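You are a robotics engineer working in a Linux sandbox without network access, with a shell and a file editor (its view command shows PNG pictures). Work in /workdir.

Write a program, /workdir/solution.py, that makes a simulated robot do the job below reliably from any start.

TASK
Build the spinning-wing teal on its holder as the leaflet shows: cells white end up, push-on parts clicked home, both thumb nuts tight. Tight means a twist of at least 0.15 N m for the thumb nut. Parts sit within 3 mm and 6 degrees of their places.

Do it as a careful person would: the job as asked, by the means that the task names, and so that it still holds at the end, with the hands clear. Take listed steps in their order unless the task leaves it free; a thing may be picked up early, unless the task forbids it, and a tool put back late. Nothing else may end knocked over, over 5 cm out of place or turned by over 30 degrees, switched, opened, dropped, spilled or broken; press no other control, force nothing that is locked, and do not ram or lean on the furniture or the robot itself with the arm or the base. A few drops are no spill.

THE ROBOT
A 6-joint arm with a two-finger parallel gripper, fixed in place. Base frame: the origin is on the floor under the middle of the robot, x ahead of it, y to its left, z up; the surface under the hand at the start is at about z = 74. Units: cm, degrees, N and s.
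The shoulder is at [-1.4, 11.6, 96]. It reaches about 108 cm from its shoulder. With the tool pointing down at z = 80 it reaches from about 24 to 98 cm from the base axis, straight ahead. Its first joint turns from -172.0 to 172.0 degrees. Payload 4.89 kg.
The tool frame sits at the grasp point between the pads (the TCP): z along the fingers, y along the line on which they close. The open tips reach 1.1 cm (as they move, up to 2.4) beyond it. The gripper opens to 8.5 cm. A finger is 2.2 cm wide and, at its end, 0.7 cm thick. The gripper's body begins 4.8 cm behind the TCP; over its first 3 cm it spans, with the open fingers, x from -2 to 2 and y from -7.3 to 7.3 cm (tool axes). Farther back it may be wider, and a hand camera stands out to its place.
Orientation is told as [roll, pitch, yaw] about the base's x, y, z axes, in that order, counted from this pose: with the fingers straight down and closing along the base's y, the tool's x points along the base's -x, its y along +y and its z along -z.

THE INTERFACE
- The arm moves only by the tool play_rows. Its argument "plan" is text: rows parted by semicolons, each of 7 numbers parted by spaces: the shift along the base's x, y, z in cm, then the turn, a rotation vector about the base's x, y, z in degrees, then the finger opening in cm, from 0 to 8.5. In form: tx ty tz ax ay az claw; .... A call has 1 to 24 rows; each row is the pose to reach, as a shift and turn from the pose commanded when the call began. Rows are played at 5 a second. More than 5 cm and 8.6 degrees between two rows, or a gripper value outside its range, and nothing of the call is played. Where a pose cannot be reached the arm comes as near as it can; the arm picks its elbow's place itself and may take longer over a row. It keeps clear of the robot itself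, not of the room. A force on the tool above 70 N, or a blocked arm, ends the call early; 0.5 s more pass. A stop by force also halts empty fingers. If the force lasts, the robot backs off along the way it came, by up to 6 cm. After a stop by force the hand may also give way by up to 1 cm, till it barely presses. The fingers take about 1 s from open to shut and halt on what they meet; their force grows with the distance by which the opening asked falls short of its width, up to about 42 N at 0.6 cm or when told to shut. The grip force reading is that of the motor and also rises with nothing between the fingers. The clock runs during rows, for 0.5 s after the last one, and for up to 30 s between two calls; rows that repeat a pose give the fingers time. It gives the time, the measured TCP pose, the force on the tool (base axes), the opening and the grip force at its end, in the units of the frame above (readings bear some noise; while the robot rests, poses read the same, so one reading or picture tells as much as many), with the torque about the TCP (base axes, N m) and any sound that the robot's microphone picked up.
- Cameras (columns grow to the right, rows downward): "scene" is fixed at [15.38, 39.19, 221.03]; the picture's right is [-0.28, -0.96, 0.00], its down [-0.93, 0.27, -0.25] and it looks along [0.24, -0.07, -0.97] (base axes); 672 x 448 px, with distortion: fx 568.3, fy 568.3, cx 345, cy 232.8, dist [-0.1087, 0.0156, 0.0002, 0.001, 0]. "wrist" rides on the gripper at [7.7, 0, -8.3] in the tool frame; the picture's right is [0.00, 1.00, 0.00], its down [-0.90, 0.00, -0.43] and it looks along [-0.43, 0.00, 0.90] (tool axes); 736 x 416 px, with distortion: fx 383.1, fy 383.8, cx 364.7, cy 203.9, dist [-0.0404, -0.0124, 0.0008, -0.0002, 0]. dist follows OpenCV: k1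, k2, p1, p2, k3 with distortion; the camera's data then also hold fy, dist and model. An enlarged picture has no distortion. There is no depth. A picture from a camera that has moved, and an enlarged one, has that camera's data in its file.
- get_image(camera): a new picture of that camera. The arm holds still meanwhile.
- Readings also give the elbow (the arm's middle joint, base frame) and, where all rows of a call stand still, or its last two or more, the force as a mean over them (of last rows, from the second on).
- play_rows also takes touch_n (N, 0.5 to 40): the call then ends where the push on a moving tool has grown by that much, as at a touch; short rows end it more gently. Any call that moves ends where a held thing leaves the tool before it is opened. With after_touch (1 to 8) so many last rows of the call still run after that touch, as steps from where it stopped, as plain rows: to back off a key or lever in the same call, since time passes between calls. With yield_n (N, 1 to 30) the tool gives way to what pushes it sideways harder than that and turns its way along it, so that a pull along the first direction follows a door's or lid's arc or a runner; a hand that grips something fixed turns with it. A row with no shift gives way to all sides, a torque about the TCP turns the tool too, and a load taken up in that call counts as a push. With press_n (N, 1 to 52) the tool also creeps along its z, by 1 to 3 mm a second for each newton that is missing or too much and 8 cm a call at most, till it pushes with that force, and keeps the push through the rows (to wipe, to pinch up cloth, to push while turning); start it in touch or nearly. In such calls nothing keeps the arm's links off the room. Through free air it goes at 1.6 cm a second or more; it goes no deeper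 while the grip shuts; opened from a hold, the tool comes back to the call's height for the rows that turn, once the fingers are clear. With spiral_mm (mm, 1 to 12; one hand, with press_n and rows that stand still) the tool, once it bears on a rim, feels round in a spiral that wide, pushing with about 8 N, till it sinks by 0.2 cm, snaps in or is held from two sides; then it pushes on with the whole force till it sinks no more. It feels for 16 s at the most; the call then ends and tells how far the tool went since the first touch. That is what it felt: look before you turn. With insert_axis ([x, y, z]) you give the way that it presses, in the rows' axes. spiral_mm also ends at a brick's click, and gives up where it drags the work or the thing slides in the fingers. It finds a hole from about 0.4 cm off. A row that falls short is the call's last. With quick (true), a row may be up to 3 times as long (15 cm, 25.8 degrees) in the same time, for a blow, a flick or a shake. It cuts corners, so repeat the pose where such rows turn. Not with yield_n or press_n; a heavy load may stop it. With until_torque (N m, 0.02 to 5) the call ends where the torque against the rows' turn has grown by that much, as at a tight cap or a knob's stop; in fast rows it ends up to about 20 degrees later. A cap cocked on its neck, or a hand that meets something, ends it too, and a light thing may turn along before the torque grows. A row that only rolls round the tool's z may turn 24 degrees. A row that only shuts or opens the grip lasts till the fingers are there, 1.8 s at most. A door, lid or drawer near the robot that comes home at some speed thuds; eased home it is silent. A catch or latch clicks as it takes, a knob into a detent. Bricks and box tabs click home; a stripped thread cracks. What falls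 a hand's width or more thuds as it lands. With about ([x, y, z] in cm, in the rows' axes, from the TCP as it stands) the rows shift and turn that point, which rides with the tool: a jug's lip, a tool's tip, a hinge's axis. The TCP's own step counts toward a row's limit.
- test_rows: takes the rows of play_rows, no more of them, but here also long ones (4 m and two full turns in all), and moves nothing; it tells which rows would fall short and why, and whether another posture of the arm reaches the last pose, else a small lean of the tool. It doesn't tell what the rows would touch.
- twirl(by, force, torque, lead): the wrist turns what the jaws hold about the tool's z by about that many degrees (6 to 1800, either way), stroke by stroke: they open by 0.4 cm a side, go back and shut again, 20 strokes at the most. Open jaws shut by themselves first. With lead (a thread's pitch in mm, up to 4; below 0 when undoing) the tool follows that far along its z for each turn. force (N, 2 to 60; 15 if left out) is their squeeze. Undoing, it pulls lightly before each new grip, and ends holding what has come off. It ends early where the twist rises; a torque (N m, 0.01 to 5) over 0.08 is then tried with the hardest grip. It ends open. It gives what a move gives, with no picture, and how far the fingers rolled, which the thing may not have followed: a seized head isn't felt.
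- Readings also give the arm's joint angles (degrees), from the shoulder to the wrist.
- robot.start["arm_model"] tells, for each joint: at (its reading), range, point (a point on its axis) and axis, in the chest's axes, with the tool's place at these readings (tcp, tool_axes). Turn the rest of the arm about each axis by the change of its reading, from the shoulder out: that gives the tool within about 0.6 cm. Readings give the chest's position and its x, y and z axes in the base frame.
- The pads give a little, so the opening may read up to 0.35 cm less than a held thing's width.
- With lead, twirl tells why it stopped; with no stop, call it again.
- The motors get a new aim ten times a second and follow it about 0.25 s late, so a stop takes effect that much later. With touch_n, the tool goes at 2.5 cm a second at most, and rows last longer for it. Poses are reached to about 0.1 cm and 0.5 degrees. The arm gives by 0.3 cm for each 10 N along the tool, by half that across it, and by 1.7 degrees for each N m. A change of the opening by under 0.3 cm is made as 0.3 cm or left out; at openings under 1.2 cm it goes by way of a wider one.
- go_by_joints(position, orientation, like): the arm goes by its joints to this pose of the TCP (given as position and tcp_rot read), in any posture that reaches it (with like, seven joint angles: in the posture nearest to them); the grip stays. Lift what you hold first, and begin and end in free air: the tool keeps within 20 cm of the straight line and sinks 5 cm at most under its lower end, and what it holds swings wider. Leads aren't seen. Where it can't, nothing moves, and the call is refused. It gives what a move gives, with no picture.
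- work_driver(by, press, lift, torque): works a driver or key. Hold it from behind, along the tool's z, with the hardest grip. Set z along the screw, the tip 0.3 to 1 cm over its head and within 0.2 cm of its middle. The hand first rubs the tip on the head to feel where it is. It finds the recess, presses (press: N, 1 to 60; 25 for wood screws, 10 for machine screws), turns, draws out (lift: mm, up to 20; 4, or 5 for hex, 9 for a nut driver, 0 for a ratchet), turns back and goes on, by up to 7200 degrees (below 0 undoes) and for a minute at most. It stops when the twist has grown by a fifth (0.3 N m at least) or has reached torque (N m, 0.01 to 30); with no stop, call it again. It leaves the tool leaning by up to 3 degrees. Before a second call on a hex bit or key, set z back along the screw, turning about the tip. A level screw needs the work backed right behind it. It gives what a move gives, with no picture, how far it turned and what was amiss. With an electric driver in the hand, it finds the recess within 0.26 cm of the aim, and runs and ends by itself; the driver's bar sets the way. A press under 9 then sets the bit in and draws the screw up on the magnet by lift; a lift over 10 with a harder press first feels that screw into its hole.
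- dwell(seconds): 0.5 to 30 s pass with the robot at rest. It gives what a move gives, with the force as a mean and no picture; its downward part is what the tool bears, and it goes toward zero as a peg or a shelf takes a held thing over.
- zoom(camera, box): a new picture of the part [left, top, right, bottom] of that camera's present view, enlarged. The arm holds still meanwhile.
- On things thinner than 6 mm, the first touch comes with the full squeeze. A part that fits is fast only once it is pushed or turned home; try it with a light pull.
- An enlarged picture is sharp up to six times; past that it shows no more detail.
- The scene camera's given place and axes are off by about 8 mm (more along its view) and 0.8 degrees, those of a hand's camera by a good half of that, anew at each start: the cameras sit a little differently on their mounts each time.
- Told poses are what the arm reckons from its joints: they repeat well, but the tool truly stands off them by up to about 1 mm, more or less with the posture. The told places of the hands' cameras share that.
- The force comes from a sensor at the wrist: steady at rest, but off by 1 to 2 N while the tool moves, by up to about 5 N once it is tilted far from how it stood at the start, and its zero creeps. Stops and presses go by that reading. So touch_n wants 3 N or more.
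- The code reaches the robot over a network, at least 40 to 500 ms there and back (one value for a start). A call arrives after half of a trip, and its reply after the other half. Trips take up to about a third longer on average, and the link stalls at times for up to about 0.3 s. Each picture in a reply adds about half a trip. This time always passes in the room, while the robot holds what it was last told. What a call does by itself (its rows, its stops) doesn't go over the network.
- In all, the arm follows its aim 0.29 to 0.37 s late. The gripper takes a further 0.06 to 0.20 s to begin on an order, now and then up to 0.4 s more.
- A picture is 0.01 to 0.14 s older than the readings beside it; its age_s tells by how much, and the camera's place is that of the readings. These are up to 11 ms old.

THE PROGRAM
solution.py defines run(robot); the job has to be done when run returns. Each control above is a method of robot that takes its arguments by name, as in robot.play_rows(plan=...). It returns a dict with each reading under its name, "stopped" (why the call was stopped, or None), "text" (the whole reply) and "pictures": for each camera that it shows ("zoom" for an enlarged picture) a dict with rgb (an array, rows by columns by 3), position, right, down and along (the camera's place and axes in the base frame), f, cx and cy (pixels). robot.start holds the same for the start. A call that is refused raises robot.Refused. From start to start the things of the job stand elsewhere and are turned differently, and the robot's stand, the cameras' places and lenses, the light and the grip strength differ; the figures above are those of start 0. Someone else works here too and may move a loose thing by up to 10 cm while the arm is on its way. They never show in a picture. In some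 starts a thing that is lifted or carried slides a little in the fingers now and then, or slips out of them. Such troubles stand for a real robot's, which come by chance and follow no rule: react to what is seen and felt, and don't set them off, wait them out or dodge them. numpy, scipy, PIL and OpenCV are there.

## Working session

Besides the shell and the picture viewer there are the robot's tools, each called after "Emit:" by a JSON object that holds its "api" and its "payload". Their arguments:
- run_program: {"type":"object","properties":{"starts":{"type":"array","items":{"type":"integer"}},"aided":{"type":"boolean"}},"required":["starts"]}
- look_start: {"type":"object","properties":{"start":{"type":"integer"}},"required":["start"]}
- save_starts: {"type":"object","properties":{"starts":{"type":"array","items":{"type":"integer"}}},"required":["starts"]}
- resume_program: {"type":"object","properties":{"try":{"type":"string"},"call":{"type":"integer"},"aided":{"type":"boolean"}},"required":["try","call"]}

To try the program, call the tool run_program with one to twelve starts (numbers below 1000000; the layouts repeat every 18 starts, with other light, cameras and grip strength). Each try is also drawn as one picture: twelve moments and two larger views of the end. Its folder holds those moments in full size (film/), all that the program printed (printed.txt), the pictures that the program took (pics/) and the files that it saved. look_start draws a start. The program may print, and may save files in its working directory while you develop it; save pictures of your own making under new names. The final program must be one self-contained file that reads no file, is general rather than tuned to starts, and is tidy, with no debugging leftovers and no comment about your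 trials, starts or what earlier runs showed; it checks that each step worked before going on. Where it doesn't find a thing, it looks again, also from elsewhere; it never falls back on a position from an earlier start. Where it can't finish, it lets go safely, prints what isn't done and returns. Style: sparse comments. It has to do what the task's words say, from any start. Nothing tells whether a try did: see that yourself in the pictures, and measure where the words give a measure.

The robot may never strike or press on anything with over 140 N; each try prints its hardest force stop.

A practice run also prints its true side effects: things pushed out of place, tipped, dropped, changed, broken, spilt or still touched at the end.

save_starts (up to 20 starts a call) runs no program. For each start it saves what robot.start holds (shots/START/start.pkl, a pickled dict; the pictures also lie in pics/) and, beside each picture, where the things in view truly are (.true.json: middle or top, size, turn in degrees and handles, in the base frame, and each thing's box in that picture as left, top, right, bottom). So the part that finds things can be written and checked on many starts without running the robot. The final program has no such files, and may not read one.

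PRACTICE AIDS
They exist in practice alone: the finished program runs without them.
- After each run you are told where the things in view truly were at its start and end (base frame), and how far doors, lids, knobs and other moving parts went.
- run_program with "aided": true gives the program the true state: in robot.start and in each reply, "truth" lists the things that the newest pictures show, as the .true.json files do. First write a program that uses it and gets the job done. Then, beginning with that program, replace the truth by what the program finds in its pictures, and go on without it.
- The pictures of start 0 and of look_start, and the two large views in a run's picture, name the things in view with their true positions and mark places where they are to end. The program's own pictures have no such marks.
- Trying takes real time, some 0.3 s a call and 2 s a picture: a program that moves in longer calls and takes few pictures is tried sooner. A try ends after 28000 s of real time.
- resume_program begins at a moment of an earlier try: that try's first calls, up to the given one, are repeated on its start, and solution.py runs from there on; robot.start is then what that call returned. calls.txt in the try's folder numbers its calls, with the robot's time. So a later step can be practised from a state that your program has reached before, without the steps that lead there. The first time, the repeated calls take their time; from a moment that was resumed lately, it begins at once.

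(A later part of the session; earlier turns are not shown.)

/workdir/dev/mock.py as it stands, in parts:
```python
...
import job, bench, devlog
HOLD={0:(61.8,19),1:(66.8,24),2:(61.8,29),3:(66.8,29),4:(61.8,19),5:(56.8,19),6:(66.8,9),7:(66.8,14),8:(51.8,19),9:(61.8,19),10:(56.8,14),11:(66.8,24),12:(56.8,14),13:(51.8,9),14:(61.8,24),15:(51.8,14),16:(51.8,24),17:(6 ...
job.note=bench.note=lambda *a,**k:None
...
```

View /workdir/pics/m.png

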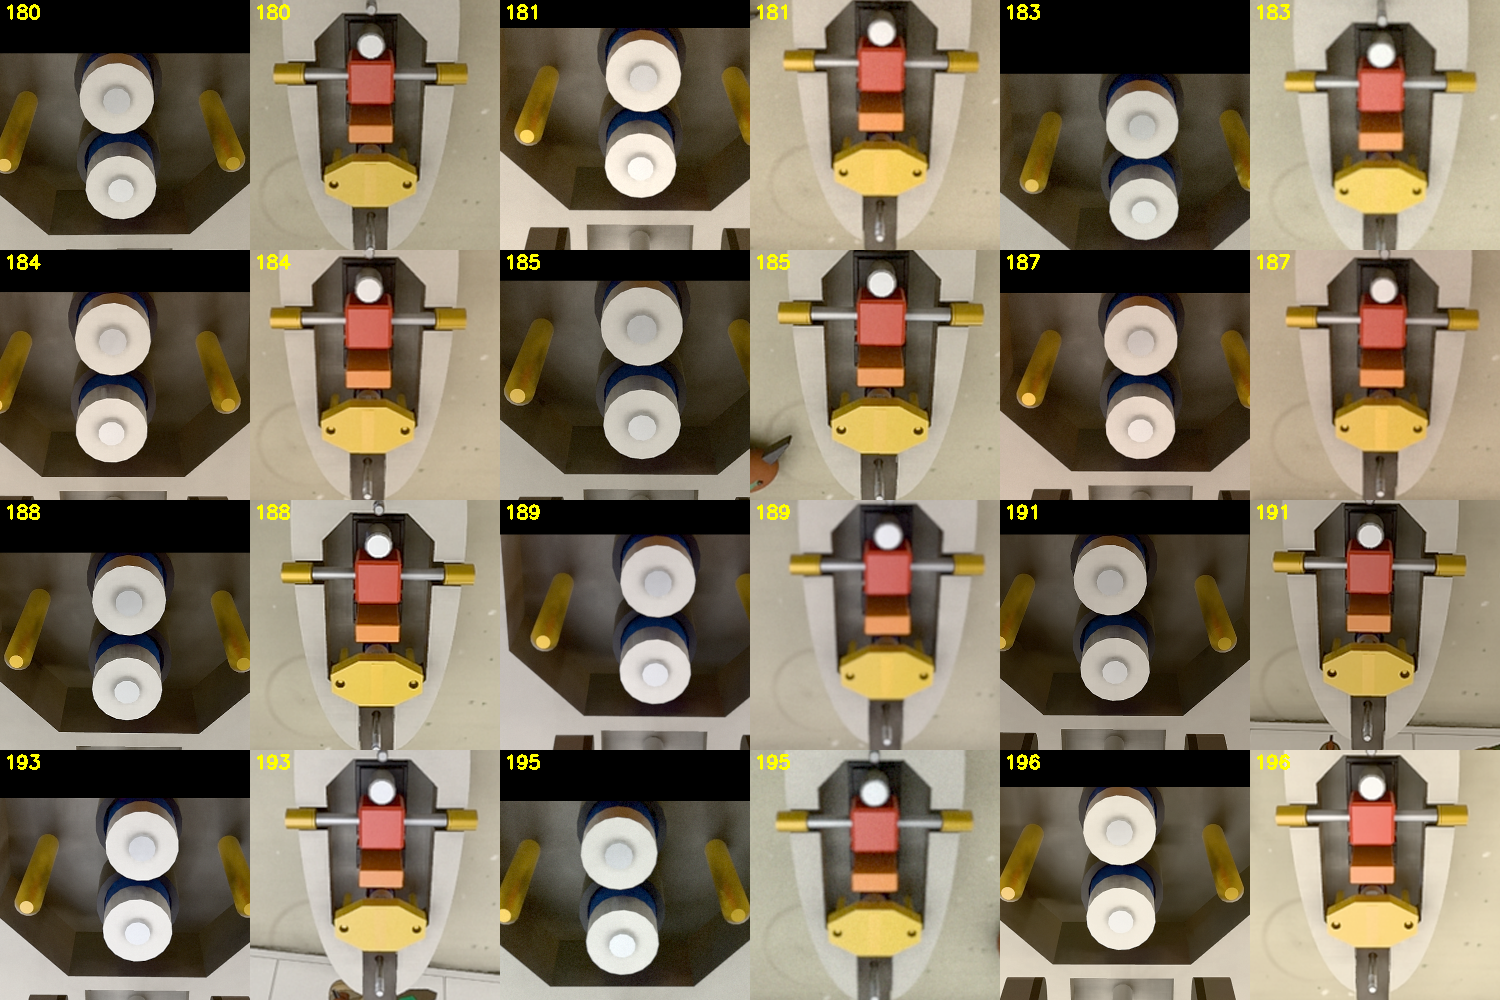

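View /workdir/runs/050_start204/film.png

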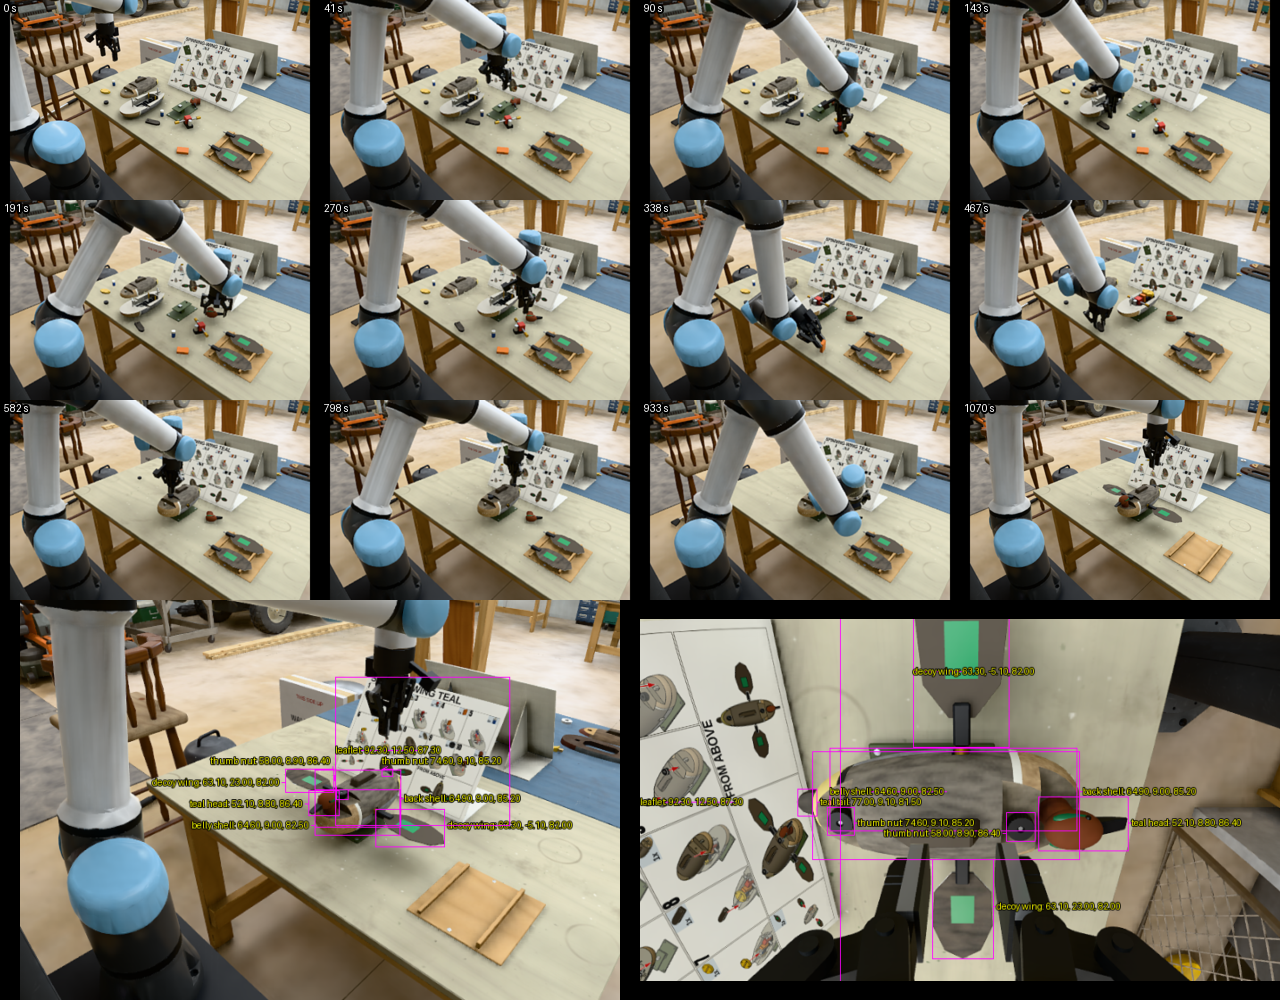

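```bash
cd /workdir && cmp solution.py bak/solution_050.py && echo same && sed -i 's/17:(61.8,24)/17:(61.8,19)/' dev/mock.py && python3 dev/inner.py 050; ls -la pics/m.png; cat dev/inner.py
```

```text
same
200 204 208 210 212 215 216 219 220 223 225 229 -rw-r--r-- 1 agent agent 2145942 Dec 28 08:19 pics/m.png
"""inner parts of built runs: the picture after the second cell, and the one before the back shell"""
import sys; sys.path.insert(0,'/workdir/dev')
from replay import *
from mont import mont
run=sys.argv[1]; ims=[]
for d in sorted(glob.glob(f'/workdir/runs/{run}_start*')):
    s=int(d.split('start')[1]); hx,hy=HOLD[s%18]; print(s,end=" ",flush=True); duck=shift(hx-2.2,hy,78)@turn('z',180); V=[]
    for pic in pics(run,s):
        told=placed(Rotation.from_matrix(np.column_stack([pic['right'],pic['down'],pic['along']])).as_matrix(),pic['position'])
        V.append(View(pic,told@inv(MOUNT),MOUNT))
    mb=[k for k,v in enumerate(V) if np.linalg.norm(apply(v.camera,(0,0,30))-apply(duck,(-1,0,4)))<3 and k>10 and v.camera[2,2]<-0.88]
    cell=[k for k,v in enumerate(V[:mb[-1]]) if np.linalg.norm(v.tool[:2,3]-apply(duck,(-7,0,0))[:2])<0.5]
    for k,box_ in ((cell[-1],box(-8.6,-3.2,-2,2,3,5)),(mb[-1],box(-11,5,-5,5,3,6))):
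        uv=V[k].project(apply(duck,box_)); c=(uv.min(0)+uv.max(0))/2; r=np.ptp(uv,axis=0).max()/2+8
        im=cv2.warpAffine(V[k].rgb[:,:,::-1],np.float32([[125/r,0,125-125/r*c[0]],[0,125/r,125-125/r*c[1]]]),(250,250),flags=cv2.INTER_CUBIC)
        im=(255*(im/255.)**0.7).astype(np.uint8); cv2.putText(im,f'{s}',(4,18),0,0.6,(0,255,255),2); ims.append(im)
mont(ims,6,'/workdir/pics/m.png',1.0)
```

View /workdir/pics/m.png

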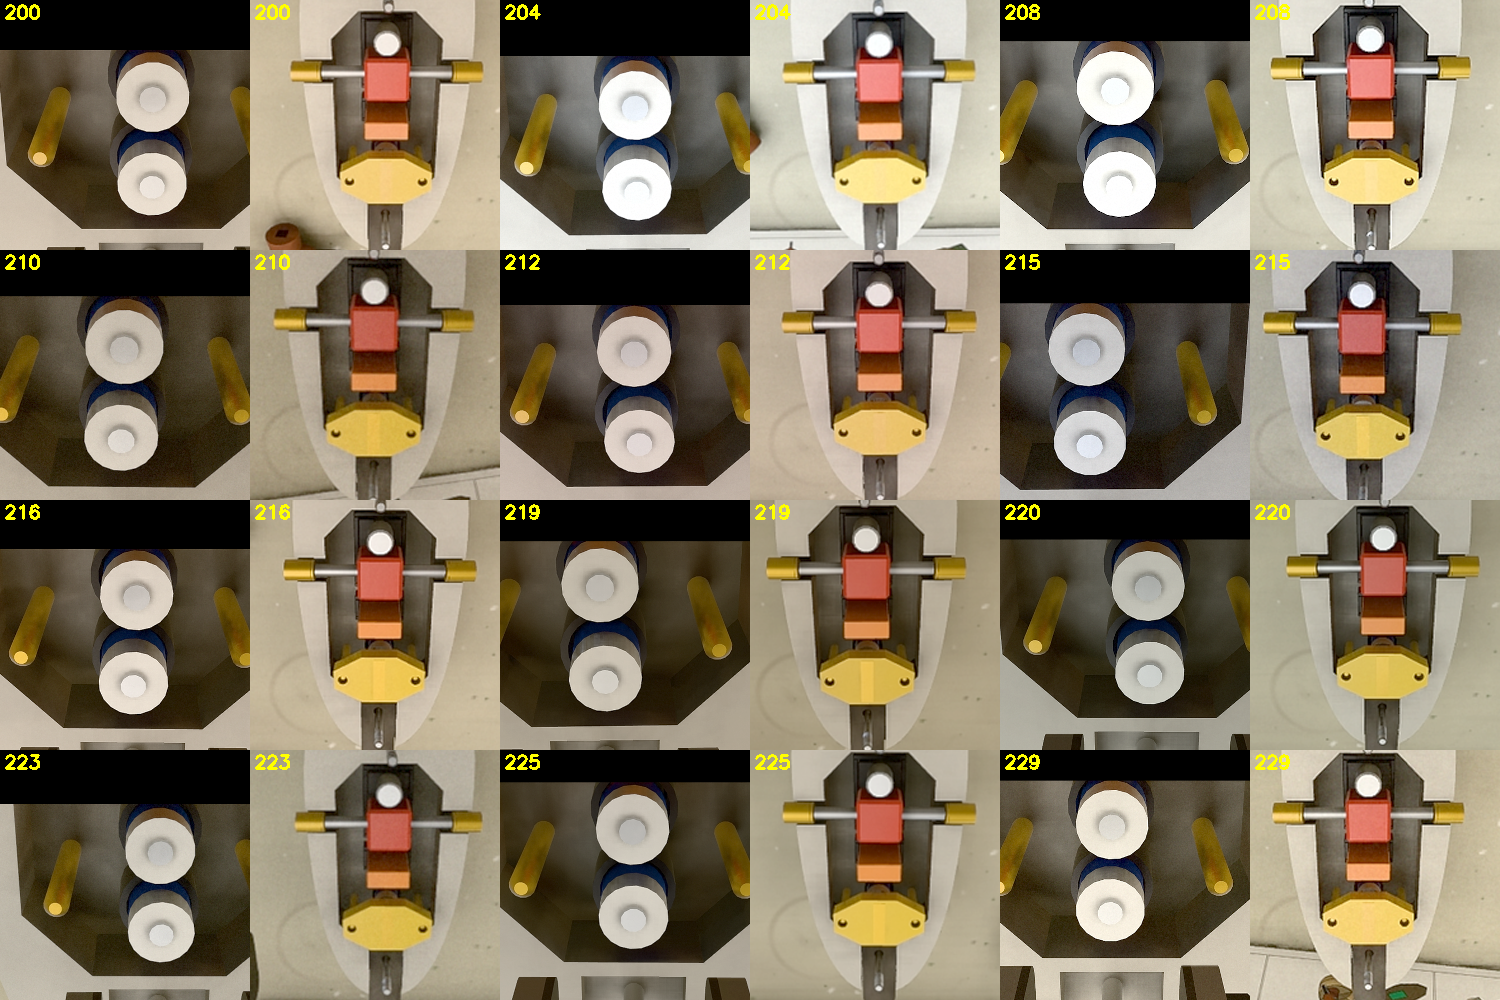

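```bash
cd /workdir && python3 -m py_compile solution.py && echo compiled && grep -nE "open\(|pickle|truth|imwrite|np\.save|np\.load" solution.py; for d in runs/050_start*; do echo "== $d"; cat $d/printed.txt; done
```

```text
compiled
1115:def in_the_open(shape, pose, others, margin):
1210:                if in_the_open(kind.shape, pose, self.others, 1.5) and self.clear(kind, pose, grip, 0.7):
1636:                if in_the_open(part.shape, part.pose, planned, 0.8) and self.way(later, part):
== runs/050_start200
The tail slipped out of the fingers.
The teal is built.
== runs/050_start204
The belly shell slipped out of the fingers.
The wing motor slipped out of the fingers.
The back shell slipped out of the fingers.
The rear thumb nut slipped out of the fingers.
The teal is built.
== runs/050_start208
The teal is built.
== runs/050_start210
The teal is built.
== runs/050_start212
The teal is built.
== runs/050_start215
The teal is built.
== runs/050_start216
The belly shell slipped out of the fingers.
The belly shell slipped out of the fingers.
The left wing slipped out of the fingers.
The teal is built.
== runs/050_start219
The belly shell slipped out of the fingers.
The wing motor slipped out of the fingers.
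The wing motor slipped out of the fingers.
The teal is built.
== runs/050_start220
The teal is built.
== runs/050_start223
The teal is built.
== runs/050_start225
The battery bridge slipped out of the fingers.
The battery bridge slipped out of the fingers.
The rear thumb nut slipped out of the fingers.
The head slipped out of the fingers.
The teal is built.
== runs/050_start229
The teal is built.
```

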